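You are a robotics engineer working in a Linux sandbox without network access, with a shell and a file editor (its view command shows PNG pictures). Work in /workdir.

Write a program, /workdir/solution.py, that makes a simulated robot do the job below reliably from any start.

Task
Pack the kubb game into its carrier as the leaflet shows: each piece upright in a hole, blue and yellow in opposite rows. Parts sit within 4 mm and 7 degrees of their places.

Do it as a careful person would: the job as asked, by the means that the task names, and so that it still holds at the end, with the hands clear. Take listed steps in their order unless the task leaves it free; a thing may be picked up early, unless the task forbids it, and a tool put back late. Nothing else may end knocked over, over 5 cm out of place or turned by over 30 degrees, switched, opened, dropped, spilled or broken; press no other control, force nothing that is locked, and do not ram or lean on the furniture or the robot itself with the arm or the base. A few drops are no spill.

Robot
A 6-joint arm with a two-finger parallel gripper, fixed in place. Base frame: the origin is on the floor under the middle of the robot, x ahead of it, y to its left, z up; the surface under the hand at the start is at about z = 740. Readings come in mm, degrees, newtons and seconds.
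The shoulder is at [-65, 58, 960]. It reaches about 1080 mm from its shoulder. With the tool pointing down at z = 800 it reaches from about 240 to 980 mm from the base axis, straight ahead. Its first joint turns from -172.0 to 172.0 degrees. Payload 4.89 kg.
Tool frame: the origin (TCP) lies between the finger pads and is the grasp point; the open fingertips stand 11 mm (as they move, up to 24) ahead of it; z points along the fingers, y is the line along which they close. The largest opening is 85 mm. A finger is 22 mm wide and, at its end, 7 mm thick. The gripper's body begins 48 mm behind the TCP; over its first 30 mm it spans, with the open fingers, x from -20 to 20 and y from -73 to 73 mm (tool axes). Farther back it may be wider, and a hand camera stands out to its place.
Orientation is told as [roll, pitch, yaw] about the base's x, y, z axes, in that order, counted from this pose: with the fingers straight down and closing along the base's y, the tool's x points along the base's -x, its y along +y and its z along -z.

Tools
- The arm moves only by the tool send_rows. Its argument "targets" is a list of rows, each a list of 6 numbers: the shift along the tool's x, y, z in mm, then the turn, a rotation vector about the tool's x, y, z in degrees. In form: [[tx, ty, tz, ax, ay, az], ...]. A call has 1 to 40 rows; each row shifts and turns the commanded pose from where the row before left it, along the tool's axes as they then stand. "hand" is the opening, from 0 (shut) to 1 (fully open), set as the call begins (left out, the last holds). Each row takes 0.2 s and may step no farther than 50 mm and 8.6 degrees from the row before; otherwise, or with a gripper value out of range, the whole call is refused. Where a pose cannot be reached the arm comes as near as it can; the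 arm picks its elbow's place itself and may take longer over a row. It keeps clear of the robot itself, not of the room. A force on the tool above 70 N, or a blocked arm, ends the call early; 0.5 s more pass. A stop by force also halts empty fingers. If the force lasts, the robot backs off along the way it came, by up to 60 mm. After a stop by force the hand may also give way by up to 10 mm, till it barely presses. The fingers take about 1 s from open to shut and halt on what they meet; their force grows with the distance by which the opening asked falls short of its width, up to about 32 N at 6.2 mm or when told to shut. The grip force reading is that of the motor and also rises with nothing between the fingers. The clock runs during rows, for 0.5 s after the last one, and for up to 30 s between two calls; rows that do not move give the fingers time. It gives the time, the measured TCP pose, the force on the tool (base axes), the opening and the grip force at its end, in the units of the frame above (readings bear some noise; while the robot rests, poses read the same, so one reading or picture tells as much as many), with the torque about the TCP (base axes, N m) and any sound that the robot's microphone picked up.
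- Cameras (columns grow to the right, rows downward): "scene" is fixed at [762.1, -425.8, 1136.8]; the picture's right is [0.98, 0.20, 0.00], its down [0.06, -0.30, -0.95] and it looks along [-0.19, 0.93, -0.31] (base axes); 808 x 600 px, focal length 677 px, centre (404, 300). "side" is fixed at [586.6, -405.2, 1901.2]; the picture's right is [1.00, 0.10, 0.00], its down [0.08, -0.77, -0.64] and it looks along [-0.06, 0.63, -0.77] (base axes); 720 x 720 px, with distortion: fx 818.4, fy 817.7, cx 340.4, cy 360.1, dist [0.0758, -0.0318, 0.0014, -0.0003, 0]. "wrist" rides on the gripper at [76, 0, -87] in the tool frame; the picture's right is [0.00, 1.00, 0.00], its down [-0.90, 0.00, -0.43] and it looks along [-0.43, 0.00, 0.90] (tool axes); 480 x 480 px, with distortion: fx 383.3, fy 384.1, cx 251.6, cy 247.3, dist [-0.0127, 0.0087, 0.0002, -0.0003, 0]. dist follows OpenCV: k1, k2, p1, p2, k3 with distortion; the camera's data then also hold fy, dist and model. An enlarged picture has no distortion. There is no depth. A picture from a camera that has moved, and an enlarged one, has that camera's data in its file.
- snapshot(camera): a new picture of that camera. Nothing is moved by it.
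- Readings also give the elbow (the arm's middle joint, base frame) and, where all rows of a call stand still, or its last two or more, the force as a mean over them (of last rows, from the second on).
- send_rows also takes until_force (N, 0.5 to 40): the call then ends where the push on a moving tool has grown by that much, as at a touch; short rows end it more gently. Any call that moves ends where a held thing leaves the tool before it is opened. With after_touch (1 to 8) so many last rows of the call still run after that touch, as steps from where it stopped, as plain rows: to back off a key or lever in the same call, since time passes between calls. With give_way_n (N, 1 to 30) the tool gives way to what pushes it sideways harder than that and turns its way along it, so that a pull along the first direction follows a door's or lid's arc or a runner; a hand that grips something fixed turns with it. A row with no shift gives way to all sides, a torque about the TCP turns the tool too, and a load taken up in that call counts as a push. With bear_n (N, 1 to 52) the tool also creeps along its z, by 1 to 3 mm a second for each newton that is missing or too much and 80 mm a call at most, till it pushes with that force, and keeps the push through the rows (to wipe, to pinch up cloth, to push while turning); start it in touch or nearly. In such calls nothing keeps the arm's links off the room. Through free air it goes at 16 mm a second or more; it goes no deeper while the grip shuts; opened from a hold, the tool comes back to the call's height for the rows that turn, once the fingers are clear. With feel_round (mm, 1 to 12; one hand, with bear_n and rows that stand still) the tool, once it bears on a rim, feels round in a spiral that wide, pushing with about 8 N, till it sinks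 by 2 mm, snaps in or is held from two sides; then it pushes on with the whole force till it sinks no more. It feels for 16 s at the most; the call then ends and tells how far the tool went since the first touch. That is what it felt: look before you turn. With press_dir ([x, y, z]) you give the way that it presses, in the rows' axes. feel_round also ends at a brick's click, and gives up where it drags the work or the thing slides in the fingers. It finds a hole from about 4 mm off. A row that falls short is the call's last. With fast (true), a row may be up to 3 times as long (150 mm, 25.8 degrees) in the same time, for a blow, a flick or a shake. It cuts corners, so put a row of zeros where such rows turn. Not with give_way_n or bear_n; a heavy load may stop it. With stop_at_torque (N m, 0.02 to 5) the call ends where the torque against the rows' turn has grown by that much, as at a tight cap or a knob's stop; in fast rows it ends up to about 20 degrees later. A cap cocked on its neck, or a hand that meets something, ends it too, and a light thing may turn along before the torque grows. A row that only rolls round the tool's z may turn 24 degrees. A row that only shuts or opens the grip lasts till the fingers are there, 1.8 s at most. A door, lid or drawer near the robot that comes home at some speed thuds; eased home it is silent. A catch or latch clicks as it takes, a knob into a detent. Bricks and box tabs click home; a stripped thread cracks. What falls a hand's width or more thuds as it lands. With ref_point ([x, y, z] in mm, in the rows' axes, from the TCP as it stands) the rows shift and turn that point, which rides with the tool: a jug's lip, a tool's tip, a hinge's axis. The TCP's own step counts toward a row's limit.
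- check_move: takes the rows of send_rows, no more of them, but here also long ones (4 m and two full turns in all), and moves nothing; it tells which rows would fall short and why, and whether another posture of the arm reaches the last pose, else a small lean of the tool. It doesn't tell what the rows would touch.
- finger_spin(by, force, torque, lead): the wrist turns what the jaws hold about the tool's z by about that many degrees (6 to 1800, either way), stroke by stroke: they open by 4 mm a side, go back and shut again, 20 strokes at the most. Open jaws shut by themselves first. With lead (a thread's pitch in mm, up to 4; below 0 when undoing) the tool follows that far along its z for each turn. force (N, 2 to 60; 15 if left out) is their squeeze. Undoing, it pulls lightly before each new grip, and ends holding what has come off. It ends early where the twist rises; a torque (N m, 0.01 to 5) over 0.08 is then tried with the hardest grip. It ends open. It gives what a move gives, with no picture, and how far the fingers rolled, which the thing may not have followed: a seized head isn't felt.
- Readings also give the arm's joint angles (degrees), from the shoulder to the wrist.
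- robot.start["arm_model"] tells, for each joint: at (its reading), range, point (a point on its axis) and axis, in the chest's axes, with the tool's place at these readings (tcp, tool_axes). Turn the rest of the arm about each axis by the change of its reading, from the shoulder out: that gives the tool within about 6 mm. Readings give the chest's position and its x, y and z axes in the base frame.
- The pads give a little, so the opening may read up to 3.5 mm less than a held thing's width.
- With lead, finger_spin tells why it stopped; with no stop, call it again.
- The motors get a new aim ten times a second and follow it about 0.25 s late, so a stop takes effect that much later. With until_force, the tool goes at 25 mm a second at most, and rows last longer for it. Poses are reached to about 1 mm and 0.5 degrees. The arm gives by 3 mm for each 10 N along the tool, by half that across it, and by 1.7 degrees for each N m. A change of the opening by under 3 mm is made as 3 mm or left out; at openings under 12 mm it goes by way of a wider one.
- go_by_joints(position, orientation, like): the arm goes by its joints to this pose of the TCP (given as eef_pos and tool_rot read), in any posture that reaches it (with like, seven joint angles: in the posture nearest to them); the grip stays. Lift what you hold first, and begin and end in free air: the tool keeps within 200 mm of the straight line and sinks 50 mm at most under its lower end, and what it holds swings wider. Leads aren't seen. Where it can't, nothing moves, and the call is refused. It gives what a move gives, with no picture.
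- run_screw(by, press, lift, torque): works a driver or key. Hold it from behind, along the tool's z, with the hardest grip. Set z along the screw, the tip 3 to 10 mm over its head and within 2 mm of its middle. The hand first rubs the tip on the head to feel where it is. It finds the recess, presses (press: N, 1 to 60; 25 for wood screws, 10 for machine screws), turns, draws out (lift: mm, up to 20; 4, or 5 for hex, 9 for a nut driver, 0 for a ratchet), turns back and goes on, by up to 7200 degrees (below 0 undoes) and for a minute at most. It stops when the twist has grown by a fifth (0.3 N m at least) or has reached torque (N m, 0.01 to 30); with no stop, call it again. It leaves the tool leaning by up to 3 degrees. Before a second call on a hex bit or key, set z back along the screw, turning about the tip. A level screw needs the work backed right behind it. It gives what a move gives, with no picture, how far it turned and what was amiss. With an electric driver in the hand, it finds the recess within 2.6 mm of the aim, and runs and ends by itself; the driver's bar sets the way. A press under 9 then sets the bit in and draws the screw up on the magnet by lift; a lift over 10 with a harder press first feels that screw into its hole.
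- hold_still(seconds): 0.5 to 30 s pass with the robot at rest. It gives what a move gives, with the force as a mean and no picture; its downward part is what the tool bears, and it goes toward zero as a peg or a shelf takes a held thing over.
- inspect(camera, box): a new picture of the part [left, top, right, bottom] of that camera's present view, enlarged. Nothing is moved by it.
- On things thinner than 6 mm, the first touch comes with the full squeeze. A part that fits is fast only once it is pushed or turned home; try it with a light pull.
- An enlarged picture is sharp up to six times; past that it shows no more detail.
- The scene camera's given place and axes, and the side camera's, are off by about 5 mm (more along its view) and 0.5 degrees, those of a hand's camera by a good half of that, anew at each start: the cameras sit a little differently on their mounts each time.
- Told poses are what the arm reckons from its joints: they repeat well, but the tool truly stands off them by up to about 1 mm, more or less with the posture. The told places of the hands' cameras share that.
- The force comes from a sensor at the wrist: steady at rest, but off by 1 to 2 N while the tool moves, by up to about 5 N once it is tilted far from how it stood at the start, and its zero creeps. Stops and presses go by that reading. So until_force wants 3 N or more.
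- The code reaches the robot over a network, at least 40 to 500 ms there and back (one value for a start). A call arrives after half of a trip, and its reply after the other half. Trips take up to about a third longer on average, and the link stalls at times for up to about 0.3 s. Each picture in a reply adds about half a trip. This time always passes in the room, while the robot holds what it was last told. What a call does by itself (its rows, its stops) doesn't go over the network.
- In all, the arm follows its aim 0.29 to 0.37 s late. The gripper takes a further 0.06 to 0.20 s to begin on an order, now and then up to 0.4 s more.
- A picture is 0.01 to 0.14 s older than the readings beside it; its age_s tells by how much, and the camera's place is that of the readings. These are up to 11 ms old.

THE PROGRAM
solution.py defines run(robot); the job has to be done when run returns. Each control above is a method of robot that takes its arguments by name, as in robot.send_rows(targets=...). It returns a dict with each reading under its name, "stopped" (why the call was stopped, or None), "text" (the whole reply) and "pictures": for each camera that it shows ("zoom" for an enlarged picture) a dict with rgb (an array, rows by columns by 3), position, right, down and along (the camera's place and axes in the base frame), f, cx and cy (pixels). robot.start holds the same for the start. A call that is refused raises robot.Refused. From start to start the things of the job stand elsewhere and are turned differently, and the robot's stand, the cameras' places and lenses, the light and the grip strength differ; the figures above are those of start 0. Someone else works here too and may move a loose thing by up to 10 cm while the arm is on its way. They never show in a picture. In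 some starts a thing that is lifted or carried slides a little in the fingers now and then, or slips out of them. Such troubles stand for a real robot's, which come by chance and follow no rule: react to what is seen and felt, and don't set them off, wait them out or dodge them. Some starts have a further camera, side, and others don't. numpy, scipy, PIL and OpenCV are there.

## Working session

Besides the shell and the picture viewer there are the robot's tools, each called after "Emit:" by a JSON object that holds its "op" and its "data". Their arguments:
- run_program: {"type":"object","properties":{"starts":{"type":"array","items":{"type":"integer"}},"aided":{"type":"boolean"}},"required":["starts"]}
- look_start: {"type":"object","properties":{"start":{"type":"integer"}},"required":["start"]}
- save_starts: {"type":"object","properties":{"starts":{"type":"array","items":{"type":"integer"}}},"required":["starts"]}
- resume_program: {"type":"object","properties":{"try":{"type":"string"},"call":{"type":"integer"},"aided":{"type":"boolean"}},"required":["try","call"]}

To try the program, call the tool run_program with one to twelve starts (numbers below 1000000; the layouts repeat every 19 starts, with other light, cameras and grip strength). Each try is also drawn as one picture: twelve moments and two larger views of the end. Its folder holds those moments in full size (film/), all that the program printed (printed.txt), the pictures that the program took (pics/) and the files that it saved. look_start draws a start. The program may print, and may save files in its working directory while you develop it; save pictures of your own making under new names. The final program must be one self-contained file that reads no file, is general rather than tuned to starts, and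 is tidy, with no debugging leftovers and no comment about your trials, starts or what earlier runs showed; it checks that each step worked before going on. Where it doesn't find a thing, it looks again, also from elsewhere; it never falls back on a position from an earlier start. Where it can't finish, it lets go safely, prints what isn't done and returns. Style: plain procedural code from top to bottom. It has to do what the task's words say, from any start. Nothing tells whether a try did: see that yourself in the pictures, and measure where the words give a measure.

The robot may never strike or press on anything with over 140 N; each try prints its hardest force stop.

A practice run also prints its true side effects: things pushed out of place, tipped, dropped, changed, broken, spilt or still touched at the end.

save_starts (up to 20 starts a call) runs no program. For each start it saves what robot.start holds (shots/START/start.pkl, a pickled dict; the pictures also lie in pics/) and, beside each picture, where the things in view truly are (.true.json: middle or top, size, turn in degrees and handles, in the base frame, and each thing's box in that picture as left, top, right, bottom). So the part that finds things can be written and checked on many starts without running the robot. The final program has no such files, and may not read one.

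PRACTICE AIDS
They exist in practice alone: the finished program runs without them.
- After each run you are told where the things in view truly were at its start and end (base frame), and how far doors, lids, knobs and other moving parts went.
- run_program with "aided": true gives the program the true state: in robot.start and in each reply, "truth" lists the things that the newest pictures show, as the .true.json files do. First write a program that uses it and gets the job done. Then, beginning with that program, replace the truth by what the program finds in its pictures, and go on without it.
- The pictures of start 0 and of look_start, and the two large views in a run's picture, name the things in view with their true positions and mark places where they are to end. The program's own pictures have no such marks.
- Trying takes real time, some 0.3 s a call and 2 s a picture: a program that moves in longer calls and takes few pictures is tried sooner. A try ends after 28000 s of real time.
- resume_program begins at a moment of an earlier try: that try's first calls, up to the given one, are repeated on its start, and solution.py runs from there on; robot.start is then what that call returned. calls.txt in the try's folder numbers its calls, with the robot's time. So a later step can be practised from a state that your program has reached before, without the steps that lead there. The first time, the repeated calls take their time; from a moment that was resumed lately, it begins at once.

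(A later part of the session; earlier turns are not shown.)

View /workdir/pics/m_scene.jpg

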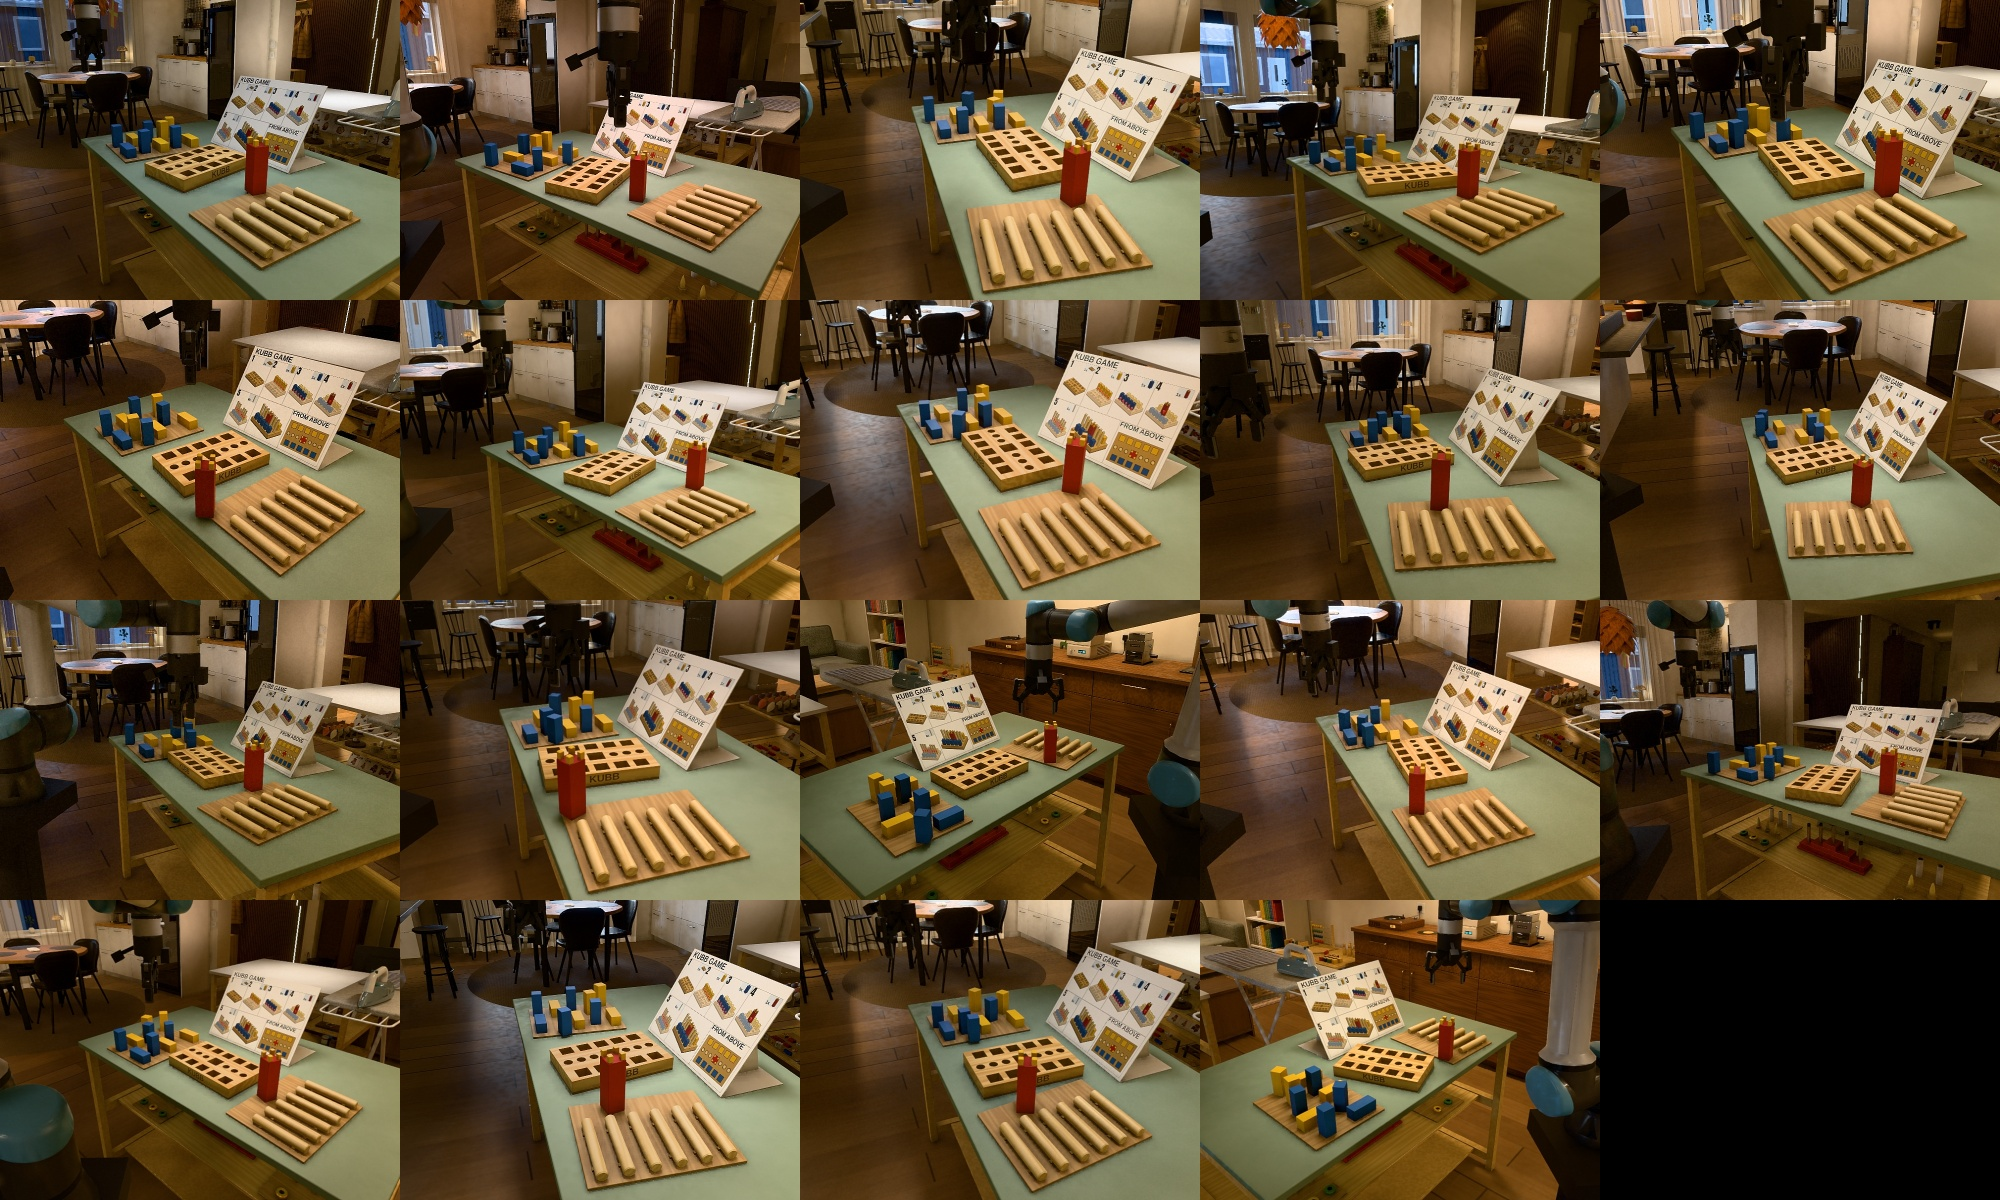

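```bash
cd /workdir; cat > solution.py <<'E'
import numpy as np, pickle
from scipy.spatial.transform import Rotation as Rot
R0=np.diag([-1.,1,-1])
def pose(r):
    return np.array(r['eef_pos']), Rot.from_euler('xyz',r['tool_rot'],degrees=True).as_matrix()@R0
def rows(p,R,p2,R2):
    rv=Rot.from_matrix(R.T@R2).as_rotvec(degrees=True)
    n=int(max(np.linalg.norm(p2-p)/45,np.linalg.norm(rv)/8))+1
    out=[]
    for i in range(n):
        Ri=R@Rot.from_rotvec(rv*i/n,degrees=True).as_matrix()
        out.append(list(Ri.T@(p2-p)/n)+list(rv/n))
    return out
def run(robot):
    log=[]
    r=robot.inspect(camera='side',box=[370,90,630,360]); log.append(r); print(r.keys(), r['text'], {k:v for k,v in r['pictures']['zoom'].items() if k!='rgb'})
    r=robot.inspect(camera='side',box=[270,260,480,440]); log.append(r)
    r=robot.inspect(camera='scene',box=[370,250,740,550]); log.append(r)
    r=robot.inspect(camera='scene',box=[90,0,260,170]); log.append(r)
    p,R=pose(robot.start)
    for pos,e in [([330,740,1050],[0,25,45]),([560,560,1050],[0,25,45]),([520,520,1020],[0,-25,45]),([800,300,1050],[0,25,45])]:
        R2=Rot.from_euler('xyz',e,degrees=True).as_matrix()@R0
        r=robot.send_rows(targets=rows(p,R,np.array(pos,float),R2)); log.append(r)
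        print(r.keys(),r['text'],list(r['pictures']))
        p,R=np.array(pos,float),R2
        r=robot.snapshot(camera='wrist'); log.append(r); print(r['text'])
        r=robot.inspect(camera='wrist',box=[0,0,480,480]); log.append(r);print(r['text'], {k:(v if k!='rgb' else v.shape) for k,v in r['pictures']['zoom'].items()})
        r=robot.inspect(camera='wrist',box=[120,120,360,360]); log.append(r);print(r['text'], {k:(v if k!='rgb' else v.shape) for k,v in r['pictures']['zoom'].items()})
    pickle.dump(log,open('log.pkl','wb'))
E
```

```text
(no output)
```

Emit:
{"op": "run_program", "data": {"starts": [0], "aided": true}}

```text
start 0: the program ran to its end; ended at 13 s after 20 calls; force stops 0; side effects: none; picture: runs/002_start0/film.png
truly, at the start (base frame, mm): kubb carrier middle [563.0, 559.0, 760.0], turned -125.0 degrees; kubb block middle [282.0, 638.0, 766.0], turned 11.0 degrees; kubb block middle [294.0, 816.0, 790.0], turned -57.0 degrees; kubb block middle [425.0, 766.0, 790.0], turned -54.0 degrees; kubb block middle [199.0, 730.0, 790.0], turned -51.0 degrees; kubb block middle [329.0, 680.0, 790.0], turned -48.0 degrees; kubb block middle [348.0, 837.0, 790.0], turned 50.0 degrees; kubb block middle [472.0, 809.0, 766.0], turned 11.0 degrees; kubb block middle [246.0, 773.0, 766.0], turned 11.0 degrees; kubb block middle [377.0, 723.0, 766.0], turned 11.0 degrees; kubb block middle [357.0, 911.0, 790.0], turned 118.0 degrees; throwing baton middle [732.0, 174.0, 760.0], turned -134.0 degrees; throwing baton middle [768.0, 211.0, 760.0], turned -134.0 degrees; throwing baton middle [804.0, 249.0, 760.0], turned -134.0 degrees; throwing baton middle [840.0, 286.0, 760.0], turned -134.0 degrees; throwing baton middle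 [876.0, 323.0, 760.0], turned -134.0 degrees
truly, at the end (base frame, mm): kubb carrier middle [563.0, 559.0, 760.0], turned -125.0 degrees; kubb block middle [282.0, 638.0, 766.0], turned 11.0 degrees; kubb block middle [294.0, 816.0, 790.0], turned -57.0 degrees; kubb block middle [425.0, 766.0, 790.0], turned -54.0 degrees; kubb block middle [199.0, 730.0, 790.0], turned -51.0 degrees; kubb block middle [329.0, 680.0, 790.0], turned -48.0 degrees; kubb block middle [348.0, 837.0, 790.0], turned 50.0 degrees; kubb block middle [472.0, 809.0, 766.0], turned 11.0 degrees; kubb block middle [246.0, 773.0, 766.0], turned 11.0 degrees; kubb block middle [377.0, 723.0, 766.0], turned 11.0 degrees; kubb block middle [357.0, 911.0, 790.0], turned 118.0 degrees; throwing baton middle [732.0, 174.0, 760.0], turned -134.0 degrees; throwing baton middle [768.0, 211.0, 760.0], turned -134.0 degrees; throwing baton middle [804.0, 249.0, 760.0], turned -134.0 degrees; throwing baton middle [840.0, 286.0, 760.0], turned -134.0 degrees; throwing baton middle [876.0, 323.0, 760.0], turned -134.0 degrees
ime_s', 'eef_pos', 'tool_rot', 'contact_force', 'torque', 'opening', 'grasp_force', 'joint angles', 'elbow', "joints allow a turn about the tool's z of", 'chest position', 'chest axes', 'truth', 'pictures']) time_s: 10.1
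eef_pos: [478.5, 482.2, 1024.7]
tool_rot: [-1.5, -28.3, 39.6]
contact_force: [-1.1, 2.4, 0.5]
torque: [-0.35, -0.13, -0.18]
opening: 85.3
grasp_force: 0.0
joint angles: [37.1, 10.5, 0.0, 108.0, 146.8, 90.3, -2.2]
elbow: [118.1, 52.0, 1377.9]
joints allow a turn about the tool's z of: [170.0, -170.0]
chest position: [0.0, -0.1, 960.0]
chest axes: [[1.0, 0.0, 0.0], [0.0, 1.0, 0.0], [0.0, 0.0, 1.0]] []
taken
1.00 times; it has an f, cx and cy of its own {'position': array([ 393.5,  415.8, 1065.5]), 'right': array([-0.6272,  0.7785, -0.0226]), 'down': array([0.4499, 0.3858, 0.8054]), 'along': array([ 0.6358,  0.495 , -0.5922]), 'f': 381.4, 'cx': 251.3, 'cy': 247.3, 'age_s': 0.022, 'rgb': (480, 480, 3)}
2.00 times; it has an f, cx and cy of its own {'position': array([ 393.5,  415.8, 1065.5]), 'right': array([-0.6272,  0.7785, -0.0226]), 'down': array([0.4499, 0.3859, 0.8054]), 'along': array([ 0.6358,  0.495 , -0.5923]), 'f': 764.8, 'cx': 263.0, 'cy': 254.5, 'age_s': 0.048, 'rgb': (480, 480, 3)}
dict_keys(['stopped', 'text', 'time_s', 'eef_pos', 'tool_rot', 'contact_force', 'torque', 'opening', 'grasp_force', 'joint angles', 'elbow', "joints allow a turn about the tool's z of", 'chest position', 'chest axes', 'truth', 'pictures']) time_s: 12.9
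eef_pos: [731.9, 232.7, 1064.1]
tool_rot: [-1.3, 21.4, 38.4]
contact_force: [1.4, -1.5, -0.2]
torque: [0.19, 0.18, -0.09]
opening: 85.3
grasp_force: 0.0
joint angles: [11.9, 44.9, 0.0, 36.3, 62.3, 100.6, -25.1]
elbow: [351.9, 68.0, 1260.9]
joints allow a turn about the tool's z of: [200.0, -150.0]
chest position: [0.2, -0.1, 960.0]
chest axes: [[1.0, -0.0001, -0.0002], [0.0001, 1.0, 0.0], [0.0002, 0.0, 1.0]] []
taken
1.00 times; it has an f, cx and cy of its own {'position': array([ 700. ,  211. , 1172.6]), 'right': array([-0.6281,  0.7779, -0.0218]), 'down': array([0.7754, 0.628 , 0.0667]), 'along': array([ 0.0656,  0.0249, -0.9975]), 'f': 381.4, 'cx': 251.3, 'cy': 247.3, 'age_s': 0.046, 'rgb': (480, 480, 3)}
2.00 times; it has an f, cx and cy of its own {'position': array([ 699.9,  211.3, 1172.3]), 'right': array([-0.6277,  0.7781, -0.0208]), 'down': array([0.7756, 0.6276, 0.0668]), 'along': array([ 0.065 ,  0.0258, -0.9976]), 'f': 764.8, 'cx': 263.0, 'cy': 254.5, 'age_s': 0.049, 'rgb': (480, 480, 3)}
```

```bash
cd /workdir; ls -R runs/002_start0; cat runs/002_start0/calls.txt | cut -c1-200; head -40 runs/002_start0/printed.txt | cut -c1-600; python3 -c "
import cv2,glob,numpy as np
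fs=sorted(glob.glob('runs/002_start0/pics/*zoom*.png'))
ims=[cv2.imread(f) for f in fs]
print([i.shape for i in ims])
ims=[cv2.resize(i,(480,480)) for i in ims]
cv2.imwrite('pics/a.jpg',np.vstack([np.hstack(ims[i*4:i*4+4]) for i in range(3)]))"
```

```text
runs/002_start0:
calls.txt
film
film.png
log.pkl
pics
printed.txt
solution.py

runs/002_start0/film:
00_0s.png
01_0s.png
02_7s.png
03_7s.png
04_7s.png
05_7s.png
06_13s.png
07_13s.png
08_13s.png
09_13s.png
10_13s.png
11_13s.png

runs/002_start0/pics:
000_scene.json
000_scene.png
000_side.json
000_side.png
000_wrist.json
000_wrist.png
001_zoom.json
001_zoom.png
002_zoom.json
002_zoom.png
003_zoom.json
003_zoom.png
004_zoom.json
004_zoom.png
006_wrist.json
006_wrist.png
007_zoom.json
007_zoom.png
008_zoom.json
008_zoom.png
011_wrist.json
011_wrist.png
012_zoom.json
012_zoom.png
013_zoom.json
013_zoom.png
015_wrist.json
015_wrist.png
016_zoom.json
016_zoom.png
017_zoom.json
017_zoom.png
020_wrist.json
020_wrist.png
021_zoom.json
021_zoom.png
022_zoom.json
022_zoom.png
1 0.1 s inspect
2 0.3 s inspect
3 0.5 s inspect
4 0.6 s inspect
5 3.0 s send_rows
6 3.1 s snapshot
7 3.2 s inspect
8 3.4 s inspect
9 6.5 s send_rows
10 6.6 s snapshot
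11 6.8 s inspect
12 7.0 s inspect
13 10.1 s send_rows
14 10.2 s snapshot
15 10.3 s inspect
16 10.5 s inspect
17 12.9 s send_rows
18 13.0 s snapshot
19 13.2 s inspect
20 13.3 s inspect
dict_keys(['stopped', 'text', '2.68 times; it has an f, cx and cy of its own', 'truth', 'pictures']) 2.68 times; it has an f, cx and cy of its own {'position': array([ 586.6, -405.2, 1901.2]), 'right': array([0.9952, 0.0978, 0.    ]), 'down': array([ 0.0755, -0.7684, -0.6356]), 'along': array([-0.0622,  0.6325, -0.7721]), 'f': 2194.5, 'cx': -64.5, 'cy': 720.1, 'age_s': 0.028}
dict_keys(['stopped', 'text', 'time_s', 'eef_pos', 'tool_rot', 'contact_force', 'torque', 'opening', 'grasp_force', 'joint angles', 'elbow', 'out of reach, approached as far as the arm can', "joints allow a turn about the tool's z of", 'chest position', 'chest axes', 'truth', 'pictures']) time_s: 3.0
eef_pos: [310.9, 720.8, 1050.4]
tool_rot: [-1.2, 21.4, 38.6]
contact_force: [1.0, -1.5, 0.3]
torque: [0.23, 0.13, -0.06]
opening: 85.3
grasp_force: 0.0
joint angles: [58.7, 62.5, 0.0, 4.2, 46.2, 84.0, 18.8]
elbow: [249.9, 326.0, 1155.9]
out of reach, approached as far as the arm can: row 7 (row 7: joint 3 at its end (1 is at the shoulder); short by 27.0 mm and 7.0 degrees)
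joints allow a turn about the tool's z of: [150.0, -190.0]
chest position: [0.0, -0.0, 960.0]
chest axes: [[1.0, 0.0, 0.0], [0.0, 1.0, 0.0], [0.0, 0.0, 1.0]] []
taken
1.00 times; it has an f, cx and cy of its own {'position': array([ 279.2,  698.1, 1159.2]), 'right': array([-0.6296,  0.7767, -0.0199]), 'down': array([0.774 , 0.6292, 0.0698]), 'along': array([ 0.0667,  0.0286, -0.9973]), 'f': 381.4, 'cx': 251.3, 'cy': 247.3, 'age_s': 0.052, 'rgb': (480, 480, 3)}
2.00 times; it has an f, cx and cy of its own {'position': array([ 279.2,  698.3, 1158.8]), 'right': array([-0.6295,  0.7767, -0.0203]), 'down': array([0.7741, 0.6292, 0.0691]), 'along': array([ 0.0664,  0.0279, -0.9974]), 'f': 764.8, 'cx': 263.0, 'cy': 254.5, 'age_s': 0.031, 'rgb': (480, 480, 3)}
dict_keys(['stopped', 'text', 'time_s', 'eef_pos', 'tool_rot', 'contact_force', 'torque', 'opening', 'grasp_force', 'joint angles', 'elbow', "joints allow a turn about the tool's z of", 'chest position', 'chest axes', 'truth', 'pictures']) time_s: 6.5
eef_pos: [519.3, 517.4, 1058.0]
tool_rot: [-1.3, 21.4, 38.5]
contact_force: [1.1, -1.3, 0.2]
torque: [0.19, 0.15, -0.06]
opening: 85.3
grasp_force: 0.0
joint angles: [37.8, 42.3, 0.0, 41.1, 61.9, 91.6, -0.7]
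elbow: [282.1, 181.0, 1273.9]
joints allow a turn about the tool's z of: [170.0, -170.0]
chest position: [0.0, -0.1, 960.0]
chest axes: [[1.0, 0.0, 0.0], [0.0, 1.0, 0.0], [0.0, 0.0, 1.0]] []
taken
1.00 times; it has an f, cx and cy of its own {'position': array([ 487.5,  495.4, 1166.7]), 'right': array([-0.6293,  0.7768, -0.0208]), 'down': array([0.7742, 0.6292, 0.0693]), 'along': array([ 0.0669,  0.0276, -0.9974]), 'f': 381.4, 'cx': 251.3, 'cy': 247.3, 'age_s': 0.024, 'rgb': (480, 480, 3)}
2.00 times; it has an f, cx and cy of its own {'position': array([ 487.5,  495.3, 1166.7]), 'right': array([-0.6293,  0.7769, -0.0207]), 'down': array([0.7742, 0.6291, 0.0693]), 'along': array([ 0.0669,  0.0276, -0.9974]), 'f': 764.8, 'cx': 263.0, 'cy': 254.5, 'age_s': 0.026, 'rgb': (480, 480, 3)}
dict_keys(['stopped', 'text', 'time_s', 'eef_pos', 'tool_rot', 'contact_force', 'torque', 'opening', 'grasp_force', 'joint angles', 'elbow', "joints allow a turn about the tool's z of", 'chest position', 'chest axes', 'truth', 'pictures']) time_s: 10.1
eef_pos: [478.5, 482.2, 1024.7]
tool_rot: [-1.5, -28.3, 39.6]
contact_force: [-1.1, 2.4, 0.5]
torque: [-0.35, -0.13, -0.18]
opening: 85.3
grasp_force: 0.0
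joint angles: [37.1, 10.5, 0.0, 108.0, 146.8, 90.3, -2.2]
[(720, 720, 3), (720, 720, 3), (600, 808, 3), (600, 808, 3), (480, 480, 3), (480, 480, 3), (480, 480, 3), (480, 480, 3), (480, 480, 3), (480, 480, 3), (480, 480, 3), (480, 480, 3)]
```

View /workdir/pics/a.jpg

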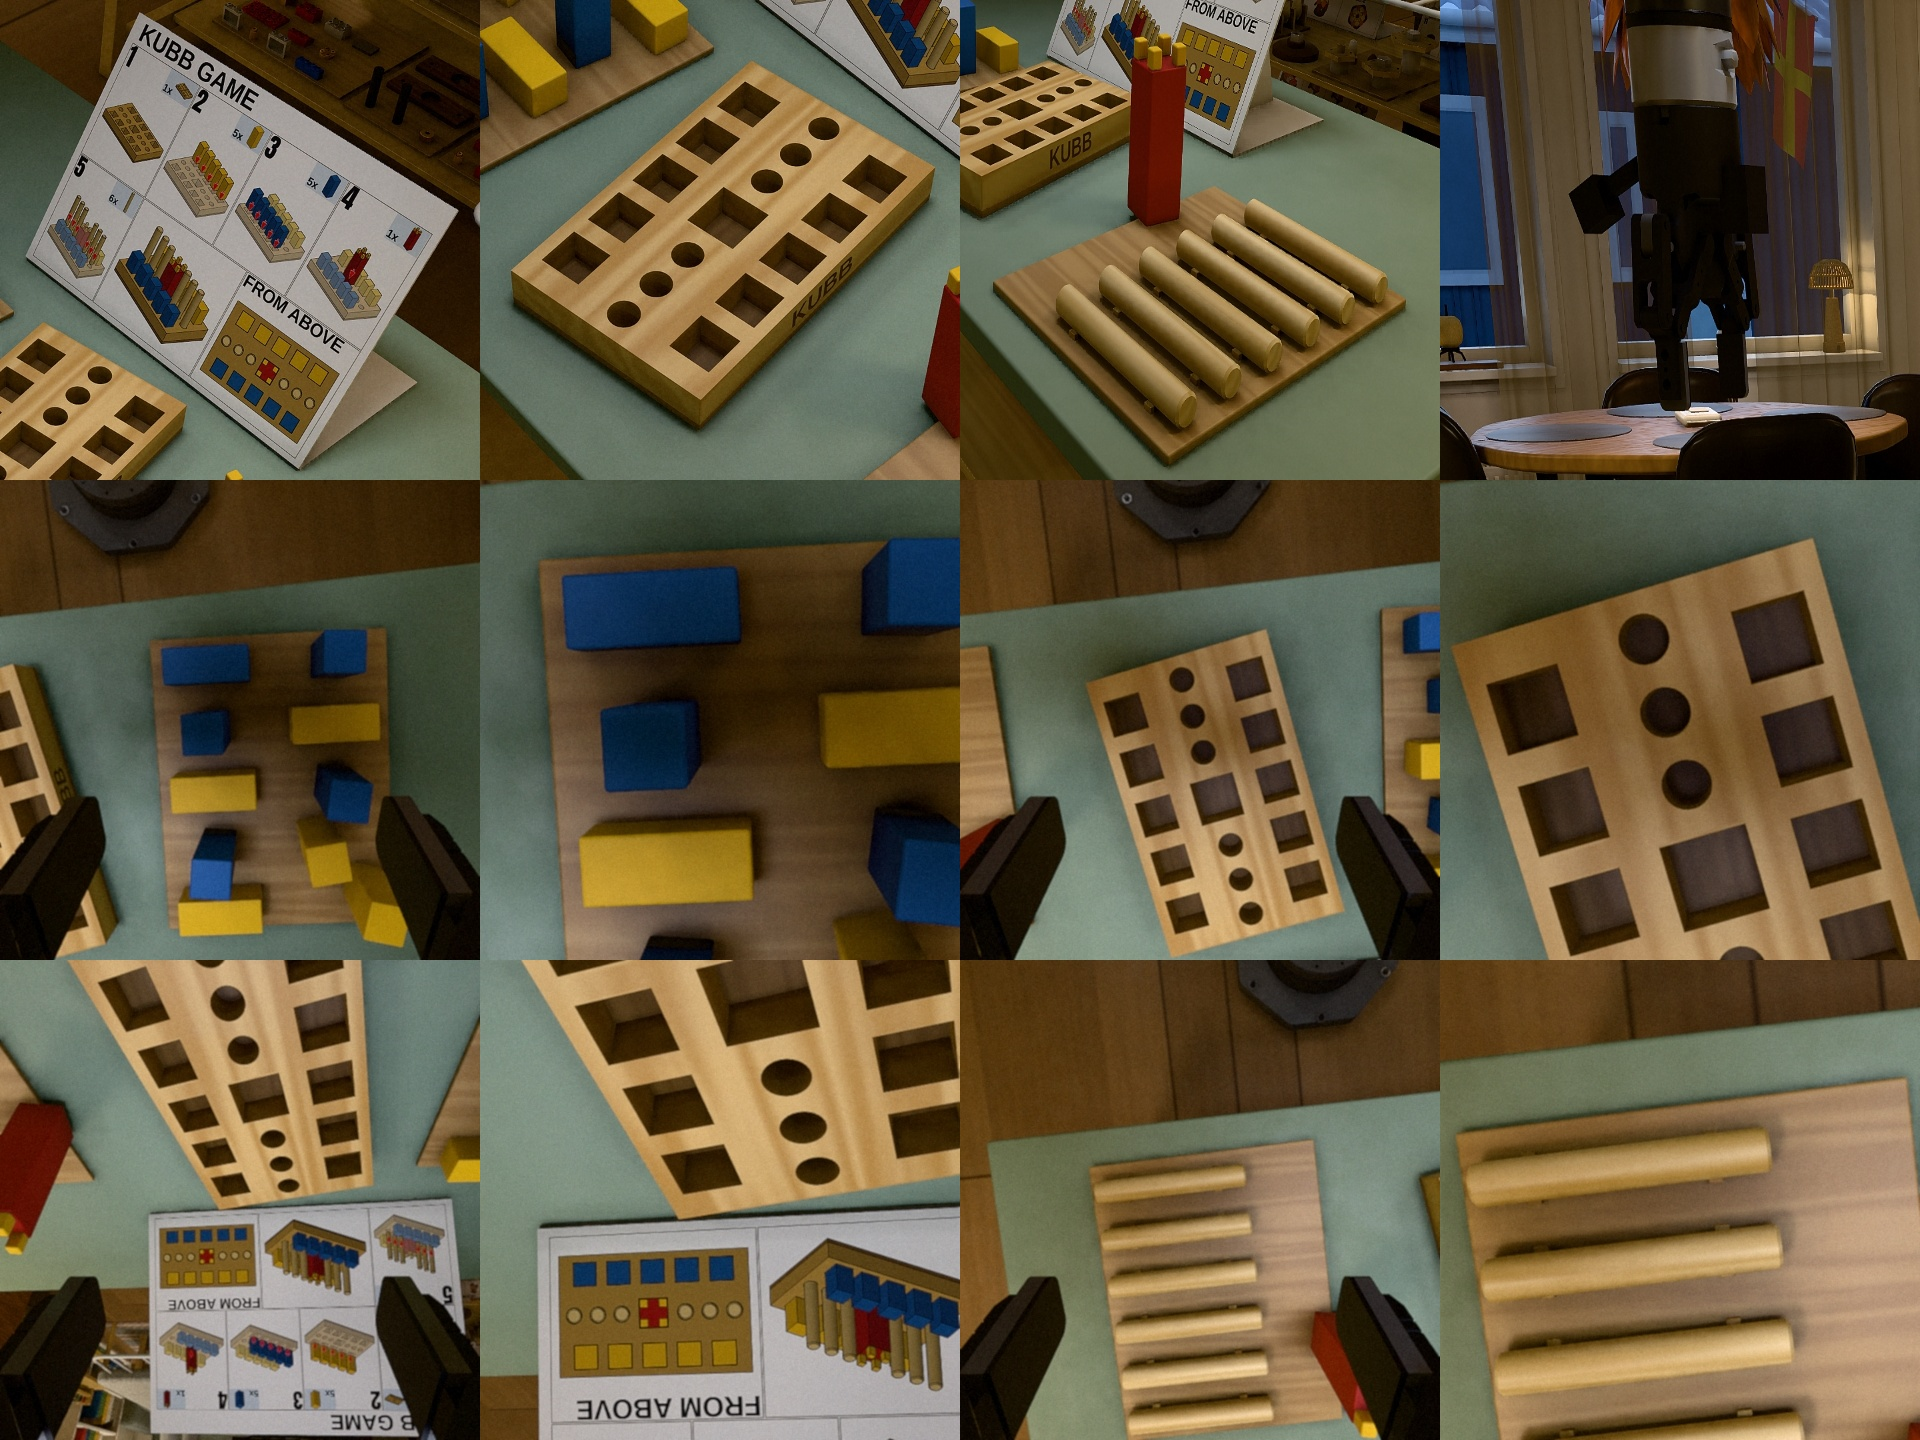

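View /workdir/runs/002_start0/pics/001_zoom.png

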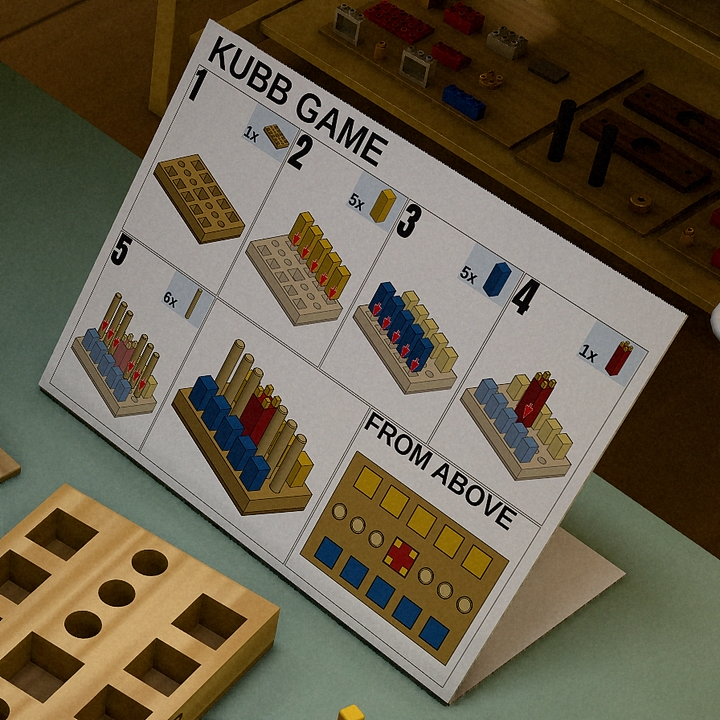

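View /workdir/runs/002_start0/film.png

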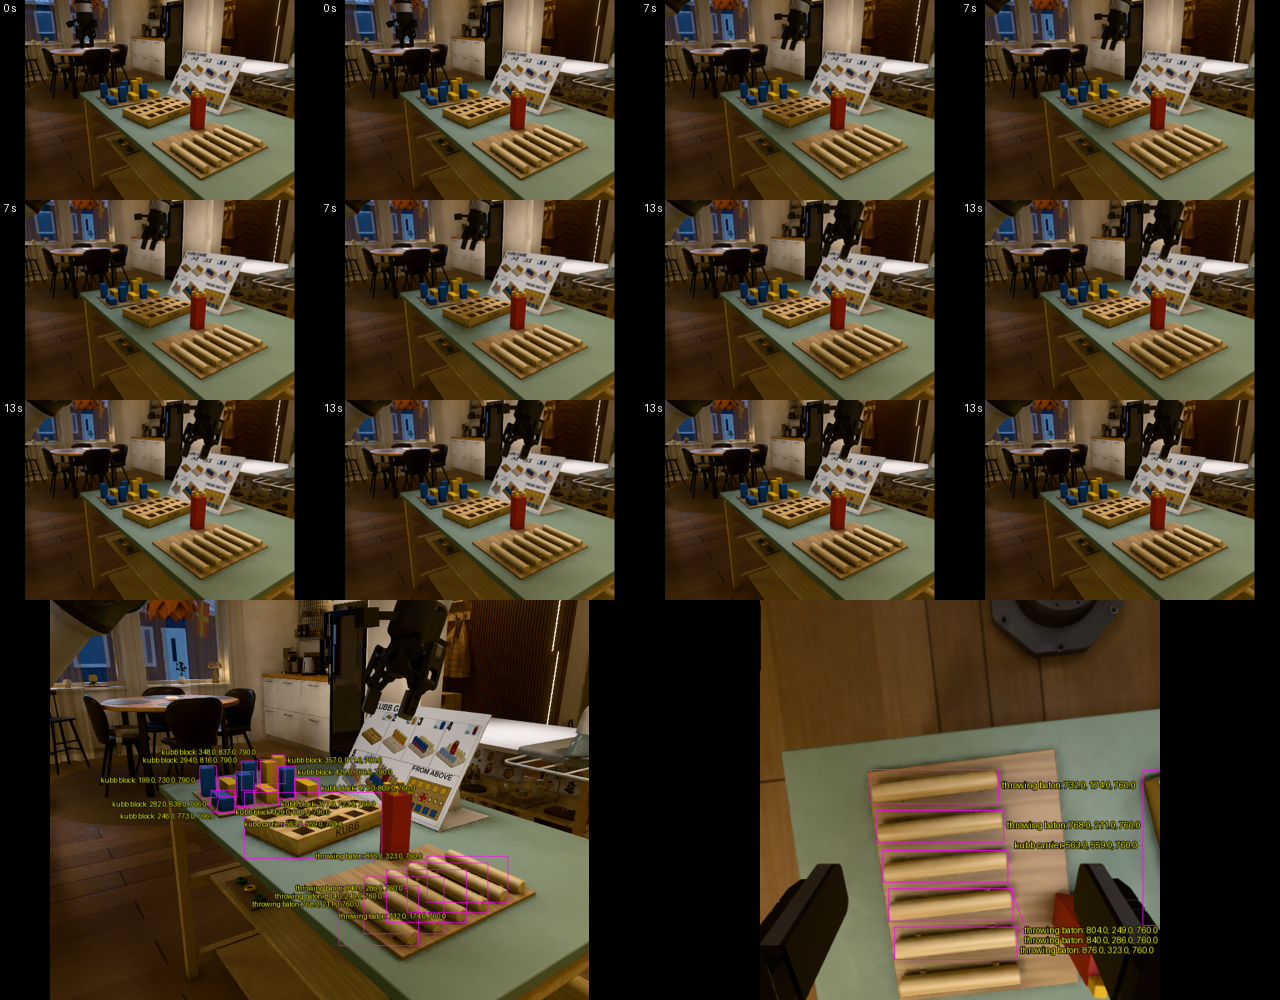

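```bash
cd /workdir; python3 -c "
import pickle
for s in [0,1,2,8]:
    d=pickle.load(open(f'shots/{s}/start.pkl','rb'))
    print(d['arm_model'])
    print({k:v for k,v in d['pictures']['wrist'].items() if k!='rgb'})
L=pickle.load(open('runs/002_start0/log.pkl','rb'))
for i in [0,2,-1,-2]:
    print(i)
    T=L[i]['truth']
    for t in (T['things'] if isinstance(T,dict) and 'things' in T else T): print('  ',t)
"
```

```text
{'at': [65.1, 15.93, 0.0, 84.62, 100.57, 90.01, 65.1], 'range': [[-170.0, 170.0], [-95.0, 112.0], [0.0, 0.0], [2.0, 164.0], [-66.0, 273.0], [-170.0, 170.0], [-175.0, 175.0]], 'point': [[60.0, 0.0, 0.0], [-65.2, 58.1, 0.0], [-65.2, 58.1, 0.0], [102.7, 108.7, 408.7], [265.0, 458.3, 336.9], [149.8, 511.8, 336.9], [191.9, 602.5, 237.0]], 'axis': [[0.0, 0.0, 1.0], [-0.9071, 0.421, 0.0], [0.0, 0.0, 0.0], [-0.9071, 0.421, 0.0], [0.9071, -0.421, 0.0], [-0.421, -0.9071, -0.0005], [0.0003, 0.0004, -1.0]], 'slides': [False, False, False, False, False, False, False], 'tcp': [192.0, 602.5, 94.9], 'tool_axes': [[-1.0, -0.0001, -0.0003], [-0.0001, 1.0, 0.0004], [0.0003, 0.0004, -1.0]]}
{'position': array([ 116.4,  603. , 1141.9]), 'right': array([-4.e-04,  1.e+00, -1.e-04]), 'down': array([9.031e-01, 4.000e-04, 4.295e-01]), 'along': array([ 4.295e-01,  1.000e-04, -9.031e-01]), 'f': 383.3, 'cx': 251.6, 'cy': 247.3, 'fy': 384.1, 'dist': array([-0.0127,  0.0087,  0.0002, -0.0003,  0.    ]), 'model': 'radial', 'age_s': 0.029}
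{'at': [-12.02, -0.07, 0.0, 102.55, 102.49, 89.99, -11.98], 'range': [[-170.0, 170.0], [-95.0, 112.0], [0.0, 0.0], [2.0, 164.0], [-66.0, 273.0], [-170.0, 170.0], [-175.0, 175.0]], 'point': [[60.0, 0.0, 0.0], [88.7, 135.0, 0.0], [88.7, 135.0, 0.0], [60.9, 7.0, 425.0], [435.3, -72.8, 340.3], [461.7, 51.5, 340.3], [559.6, 30.7, 240.3]], 'axis': [[0.0, 0.0, 1.0], [0.2083, 0.9781, 0.0], [0.0, 0.0, 0.0], [0.2083, 0.9781, 0.0], [-0.2083, -0.9781, 0.0], [-0.9781, 0.2083, -0.0002], [0.0003, 0.0001, -1.0]], 'slides': [False, False, False, False, False, False, False], 'tcp': [559.6, 30.7, 98.3], 'tool_axes': [[-1.0, 0.0008, -0.0003], [0.0008, 1.0, 0.0001], [0.0003, 0.0001, -1.0]]}
{'position': array([ 483.6,   31.1, 1144.9]), 'right': array([0.0016, 1.    , 0.0011]), 'down': array([ 0.9023, -0.0019,  0.4312]), 'along': array([ 4.312e-01,  4.000e-04, -9.023e-01]), 'f': 383.3, 'cx': 251.6, 'cy': 247.3, 'fy': 384.1, 'dist': array([-0.0127,  0.0087,  0.0002, -0.0003,  0.    ]), 'model': 'radial', 'age_s': 0.124}
{'at': [25.75, -7.22, 0.0, 103.9, 96.68, 90.01, 25.75], 'range': [[-170.0, 170.0], [-95.0, 112.0], [0.0, 0.0], [2.0, 164.0], [-66.0, 273.0], [-170.0, 170.0], [-175.0, 175.0]], 'point': [[60.0, 0.0, 0.0], [0.1, 124.3, 0.0], [0.1, 124.3, 0.0], [8.8, -16.9, 421.6], [359.5, 152.2, 376.0], [304.4, 266.6, 376.0], [394.4, 310.0, 276.0]], 'axis': [[0.0, 0.0, 1.0], [-0.4344, 0.9007, 0.0], [0.0, 0.0, 0.0], [-0.4344, 0.9007, 0.0], [0.4344, -0.9007, 0.0], [-0.9007, -0.4344, -0.0001], [0.0002, -0.0002, -1.0]], 'slides': [False, False, False, False, False, False, False], 'tcp': [394.5, 310.0, 134.0], 'tool_axes': [[-1.0, 0.0001, -0.0002], [0.0001, 1.0, -0.0002], [0.0002, -0.0002, -1.0]]}
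{'position': array([ 318.8,  310.4, 1180.8]), 'right': array([-0.e+00,  1.e+00, -5.e-04]), 'down': array([9.028e-01, 2.000e-04, 4.300e-01]), 'along': array([ 4.300e-01, -4.000e-04, -9.028e-01]), 'f': 383.3, 'cx': 251.6, 'cy': 247.3, 'fy': 384.1, 'dist': array([-0.0127,  0.0087,  0.0002, -0.0003,  0.    ]), 'model': 'radial', 'age_s': 0.05}
{'at': [-20.52, -5.53, 0.0, 117.88, 112.39, 90.03, -20.58], 'range': [[-170.0, 170.0], [-95.0, 112.0], [0.0, 0.0], [2.0, 164.0], [-66.0, 273.0], [-170.0, 170.0], [-175.0, 175.0]], 'point': [[60.0, 0.0, 0.0], [108.4, 129.2, 0.0], [108.4, 129.2, 0.0], [24.1, 20.9, 423.0], [363.6, -106.2, 274.0], [408.2, 12.8, 274.0], [501.9, -22.4, 174.1]], 'axis': [[0.0, 0.0, 1.0], [0.3506, 0.9365, 0.0], [0.0, 0.0, 0.0], [0.3506, 0.9365, 0.0], [-0.3506, -0.9365, 0.0], [-0.9365, 0.3506, -0.0009], [0.0007, -0.0007, -1.0]], 'slides': [False, False, False, False, False, False, False], 'tcp': [502.0, -22.5, 32.0], 'tool_axes': [[-1.0, -0.001, -0.0007], [-0.001, 1.0, -0.0007], [0.0007, -0.0007, -1.0]]}
{'position': array([ 426.2,  -21.8, 1078.9]), 'right': array([-0.0017,  1.    , -0.0016]), 'down': array([0.9024, 0.0022, 0.4308]), 'along': array([ 4.308e-01, -8.000e-04, -9.024e-01]), 'f': 383.3, 'cx': 251.6, 'cy': 247.3, 'fy': 384.1, 'dist': array([-0.0127,  0.0087,  0.0002, -0.0003,  0.    ]), 'model': 'radial', 'age_s': 0.028}
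0
   {'name': 'kubb carrier', 'centre': [563.0, 559.0, 760.0], 'size': [300.0, 188.0, 40.0], 'yaw': -125.0, 'tilt': 0, 'foot_top_z': [740.0, 780.0]}
   {'name': 'kubb block', 'centre': [282.0, 638.0, 766.0], 'size': [36.0, 36.0, 85.0], 'yaw': 11.0, 'tilt': 90, 'foot_top_z': [748.0, 784.0]}
   {'name': 'kubb block', 'centre': [294.0, 816.0, 790.0], 'size': [36.0, 36.0, 85.0], 'yaw': -57.0, 'tilt': 0, 'foot_top_z': [748.0, 833.0]}
   {'name': 'kubb block', 'centre': [425.0, 766.0, 790.0], 'size': [36.0, 36.0, 85.0], 'yaw': -54.0, 'tilt': 0, 'foot_top_z': [748.0, 833.0]}
   {'name': 'kubb block', 'centre': [199.0, 730.0, 790.0], 'size': [36.0, 36.0, 85.0], 'yaw': -51.0, 'tilt': 0, 'foot_top_z': [748.0, 833.0]}
   {'name': 'kubb block', 'centre': [329.0, 680.0, 790.0], 'size': [36.0, 36.0, 85.0], 'yaw': -48.0, 'tilt': 0, 'foot_top_z': [748.0, 833.0]}
   {'name': 'kubb block', 'centre': [348.0, 837.0, 790.0], 'size': [36.0, 36.0, 85.0], 'yaw': 50.0, 'tilt': 0, 'foot_top_z': [748.0, 833.0]}
   {'name': 'kubb block', 'centre': [472.0, 809.0, 766.0], 'size': [36.0, 36.0, 85.0], 'yaw': 11.0, 'tilt': 90, 'foot_top_z': [748.0, 784.0]}
   {'name': 'kubb block', 'centre': [246.0, 773.0, 766.0], 'size': [36.0, 36.0, 85.0], 'yaw': 11.0, 'tilt': 90, 'foot_top_z': [748.0, 784.0]}
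   {'name': 'kubb block', 'centre': [377.0, 723.0, 766.0], 'size': [36.0, 36.0, 85.0], 'yaw': 11.0, 'tilt': 90, 'foot_top_z': [748.0, 784.0]}
   {'name': 'kubb block', 'centre': [357.0, 911.0, 790.0], 'size': [36.0, 36.0, 85.0], 'yaw': 118.0, 'tilt': 0, 'foot_top_z': [748.0, 833.0]}
   {'name': 'throwing baton', 'centre': [732.0, 174.0, 760.0], 'size': [24.0, 24.0, 160.0], 'yaw': -134.0, 'tilt': 90, 'foot_top_z': [748.0, 772.0]}
   {'name': 'throwing baton', 'centre': [768.0, 211.0, 760.0], 'size': [24.0, 24.0, 160.0], 'yaw': -134.0, 'tilt': 90, 'foot_top_z': [748.0, 772.0]}
   {'name': 'throwing baton', 'centre': [804.0, 249.0, 760.0], 'size': [24.0, 24.0, 160.0], 'yaw': -134.0, 'tilt': 90, 'foot_top_z': [748.0, 772.0]}
   {'name': 'throwing baton', 'centre': [840.0, 286.0, 760.0], 'size': [24.0, 24.0, 160.0], 'yaw': -134.0, 'tilt': 90, 'foot_top_z': [748.0, 772.0]}
   {'name': 'throwing baton', 'centre': [876.0, 323.0, 760.0], 'size': [24.0, 24.0, 160.0], 'yaw': -134.0, 'tilt': 90, 'foot_top_z': [748.0, 772.0]}
2
   {'name': 'kubb carrier', 'centre': [563.0, 559.0, 760.0], 'size': [300.0, 188.0, 40.0], 'yaw': -125.0, 'tilt': 0, 'foot_top_z': [740.0, 780.0]}
   {'name': 'kubb block', 'centre': [282.0, 638.0, 766.0], 'size': [36.0, 36.0, 85.0], 'yaw': 11.0, 'tilt': 90, 'foot_top_z': [748.0, 784.0]}
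   {'name': 'kubb block', 'centre': [294.0, 816.0, 790.0], 'size': [36.0, 36.0, 85.0], 'yaw': -57.0, 'tilt': 0, 'foot_top_z': [748.0, 833.0]}
   {'name': 'kubb block', 'centre': [425.0, 766.0, 790.0], 'size': [36.0, 36.0, 85.0], 'yaw': -54.0, 'tilt': 0, 'foot_top_z': [748.0, 833.0]}
   {'name': 'kubb block', 'centre': [199.0, 730.0, 790.0], 'size': [36.0, 36.0, 85.0], 'yaw': -51.0, 'tilt': 0, 'foot_top_z': [748.0, 833.0]}
   {'name': 'kubb block', 'centre': [329.0, 680.0, 790.0], 'size': [36.0, 36.0, 85.0], 'yaw': -48.0, 'tilt': 0, 'foot_top_z': [748.0, 833.0]}
   {'name': 'kubb block', 'centre': [348.0, 837.0, 790.0], 'size': [36.0, 36.0, 85.0], 'yaw': 50.0, 'tilt': 0, 'foot_top_z': [748.0, 833.0]}
   {'name': 'kubb block', 'centre': [472.0, 809.0, 766.0], 'size': [36.0, 36.0, 85.0], 'yaw': 11.0, 'tilt': 90, 'foot_top_z': [748.0, 784.0]}
   {'name': 'kubb block', 'centre': [246.0, 773.0, 766.0], 'size': [36.0, 36.0, 85.0], 'yaw': 11.0, 'tilt': 90, 'foot_top_z': [748.0, 784.0]}
   {'name': 'kubb block', 'centre': [377.0, 723.0, 766.0], 'size': [36.0, 36.0, 85.0], 'yaw': 11.0, 'tilt': 90, 'foot_top_z': [748.0, 784.0]}
   {'name': 'kubb block', 'centre': [357.0, 911.0, 790.0], 'size': [36.0, 36.0, 85.0], 'yaw': 118.0, 'tilt': 0, 'foot_top_z': [748.0, 833.0]}
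   {'name': 'throwing baton', 'centre': [732.0, 174.0, 760.0], 'size': [24.0, 24.0, 160.0], 'yaw': -134.0, 'tilt': 90, 'foot_top_z': [748.0, 772.0]}
   {'name': 'throwing baton', 'centre': [768.0, 211.0, 760.0], 'size': [24.0, 24.0, 160.0], 'yaw': -134.0, 'tilt': 90, 'foot_top_z': [748.0, 772.0]}
   {'name': 'throwing baton', 'centre': [804.0, 249.0, 760.0], 'size': [24.0, 24.0, 160.0], 'yaw': -134.0, 'tilt': 90, 'foot_top_z': [748.0, 772.0]}
   {'name': 'throwing baton', 'centre': [840.0, 286.0, 760.0], 'size': [24.0, 24.0, 160.0], 'yaw': -134.0, 'tilt': 90, 'foot_top_z': [748.0, 772.0]}
   {'name': 'throwing baton', 'centre': [876.0, 323.0, 760.0], 'size': [24.0, 24.0, 160.0], 'yaw': -134.0, 'tilt': 90, 'foot_top_z': [748.0, 772.0]}
-1
   {'name': 'kubb carrier', 'centre': [563.0, 559.0, 760.0], 'size': [300.0, 188.0, 40.0], 'yaw': -125.0, 'tilt': 0, 'foot_top_z': [740.0, 780.0]}
   {'name': 'kubb block', 'centre': [282.0, 638.0, 766.0], 'size': [36.0, 36.0, 85.0], 'yaw': 11.0, 'tilt': 90, 'foot_top_z': [748.0, 784.0]}
   {'name': 'kubb block', 'centre': [294.0, 816.0, 790.0], 'size': [36.0, 36.0, 85.0], 'yaw': -57.0, 'tilt': 0, 'foot_top_z': [748.0, 833.0]}
   {'name': 'kubb block', 'centre': [425.0, 766.0, 790.0], 'size': [36.0, 36.0, 85.0], 'yaw': -54.0, 'tilt': 0, 'foot_top_z': [748.0, 833.0]}
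   {'name': 'kubb block', 'centre': [199.0, 730.0, 790.0], 'size': [36.0, 36.0, 85.0], 'yaw': -51.0, 'tilt': 0, 'foot_top_z': [748.0, 833.0]}
   {'name': 'kubb block', 'centre': [329.0, 680.0, 790.0], 'size': [36.0, 36.0, 85.0], 'yaw': -48.0, 'tilt': 0, 'foot_top_z': [748.0, 833.0]}
   {'name': 'kubb block', 'centre': [348.0, 837.0, 790.0], 'size': [36.0, 36.0, 85.0], 'yaw': 50.0, 'tilt': 0, 'foot_top_z': [748.0, 833.0]}
   {'name': 'kubb block', 'centre': [472.0, 809.0, 766.0], 'size': [36.0, 36.0, 85.0], 'yaw': 11.0, 'tilt': 90, 'foot_top_z': [748.0, 784.0]}
   {'name': 'kubb block', 'centre': [246.0, 773.0, 766.0], 'size': [36.0, 36.0, 85.0], 'yaw': 11.0, 'tilt': 90, 'foot_top_z': [748.0, 784.0]}
   {'name': 'kubb block', 'centre': [377.0, 723.0, 766.0], 'size': [36.0, 36.0, 85.0], 'yaw': 11.0, 'tilt': 90, 'foot_top_z': [748.0, 784.0]}
   {'name': 'kubb block', 'centre': [357.0, 911.0, 790.0], 'size': [36.0, 36.0, 85.0], 'yaw': 118.0, 'tilt': 0, 'foot_top_z': [748.0, 833.0]}
   {'name': 'throwing baton', 'centre': [732.0, 174.0, 760.0], 'size': [24.0, 24.0, 160.0], 'yaw': -134.0, 'tilt': 90, 'foot_top_z': [748.0, 772.0]}
   {'name': 'throwing baton', 'centre': [768.0, 211.0, 760.0], 'size': [24.0, 24.0, 160.0], 'yaw': -134.0, 'tilt': 90, 'foot_top_z': [748.0, 772.0]}
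   {'name': 'throwing baton', 'centre': [804.0, 249.0, 760.0], 'size': [24.0, 24.0, 160.0], 'yaw': -134.0, 'tilt': 90, 'foot_top_z': [748.0, 772.0]}
   {'name': 'throwing baton', 'centre': [840.0, 286.0, 760.0], 'size': [24.0, 24.0, 160.0], 'yaw': -134.0, 'tilt': 90, 'foot_top_z': [748.0, 772.0]}
   {'name': 'throwing baton', 'centre': [876.0, 323.0, 760.0], 'size': [24.0, 24.0, 160.0], 'yaw': -134.0, 'tilt': 90, 'foot_top_z': [748.0, 772.0]}
-2
   {'name': 'kubb carrier', 'centre': [563.0, 559.0, 760.0], 'size': [300.0, 188.0, 40.0], 'yaw': -125.0, 'tilt': 0, 'foot_top_z': [740.0, 780.0]}
   {'name': 'kubb block', 'centre': [282.0, 638.0, 766.0], 'size': [36.0, 36.0, 85.0], 'yaw': 11.0, 'tilt': 90, 'foot_top_z': [748.0, 784.0]}
   {'name': 'kubb block', 'centre': [294.0, 816.0, 790.0], 'size': [36.0, 36.0, 85.0], 'yaw': -57.0, 'tilt': 0, 'foot_top_z': [748.0, 833.0]}
   {'name': 'kubb block', 'centre': [425.0, 766.0, 790.0], 'size': [36.0, 36.0, 85.0], 'yaw': -54.0, 'tilt': 0, 'foot_top_z': [748.0, 833.0]}
   {'name': 'kubb block', 'centre': [199.0, 730.0, 790.0], 'size': [36.0, 36.0, 85.0], 'yaw': -51.0, 'tilt': 0, 'foot_top_z': [748.0, 833.0]}
   {'name': 'kubb block', 'centre': [329.0, 680.0, 790.0], 'size': [36.0, 36.0, 85.0], 'yaw': -48.0, 'tilt': 0, 'foot_top_z': [748.0, 833.0]}
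   {'name': 'kubb block', 'centre': [348.0, 837.0, 790.0], 'size': [36.0, 36.0, 85.0], 'yaw': 50.0, 'tilt': 0, 'foot_top_z': [748.0, 833.0]}
   {'name': 'kubb block', 'centre': [472.0, 809.0, 766.0], 'size': [36.0, 36.0, 85.0], 'yaw': 11.0, 'tilt': 90, 'foot_top_z': [748.0, 784.0]}
   {'name': 'kubb block', 'centre': [246.0, 773.0, 766.0], 'size': [36.0, 36.0, 85.0], 'yaw': 11.0, 'tilt': 90, 'foot_top_z': [748.0, 784.0]}
   {'name': 'kubb block', 'centre': [377.0, 723.0, 766.0], 'size': [36.0, 36.0, 85.0], 'yaw': 11.0, 'tilt': 90, 'foot_top_z': [748.0, 784.0]}
   {'name': 'kubb block', 'centre': [357.0, 911.0, 790.0], 'size': [36.0, 36.0, 85.0], 'yaw': 118.0, 'tilt': 0, 'foot_top_z': [748.0, 833.0]}
   {'name': 'throwing baton', 'centre': [732.0, 174.0, 760.0], 'size': [24.0, 24.0, 160.0], 'yaw': -134.0, 'tilt': 90, 'foot_top_z': [748.0, 772.0]}
   {'name': 'throwing baton', 'centre': [768.0, 211.0, 760.0], 'size': [24.0, 24.0, 160.0], 'yaw': -134.0, 'tilt': 90, 'foot_top_z': [748.0, 772.0]}
   {'name': 'throwing baton', 'centre': [804.0, 249.0, 760.0], 'size': [24.0, 24.0, 160.0], 'yaw': -134.0, 'tilt': 90, 'foot_top_z': [748.0, 772.0]}
   {'name': 'throwing baton', 'centre': [840.0, 286.0, 760.0], 'size': [24.0, 24.0, 160.0], 'yaw': -134.0, 'tilt': 90, 'foot_top_z': [748.0, 772.0]}
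   {'name': 'throwing baton', 'centre': [876.0, 323.0, 760.0], 'size': [24.0, 24.0, 160.0], 'yaw': -134.0, 'tilt': 90, 'foot_top_z': [748.0, 772.0]}
```

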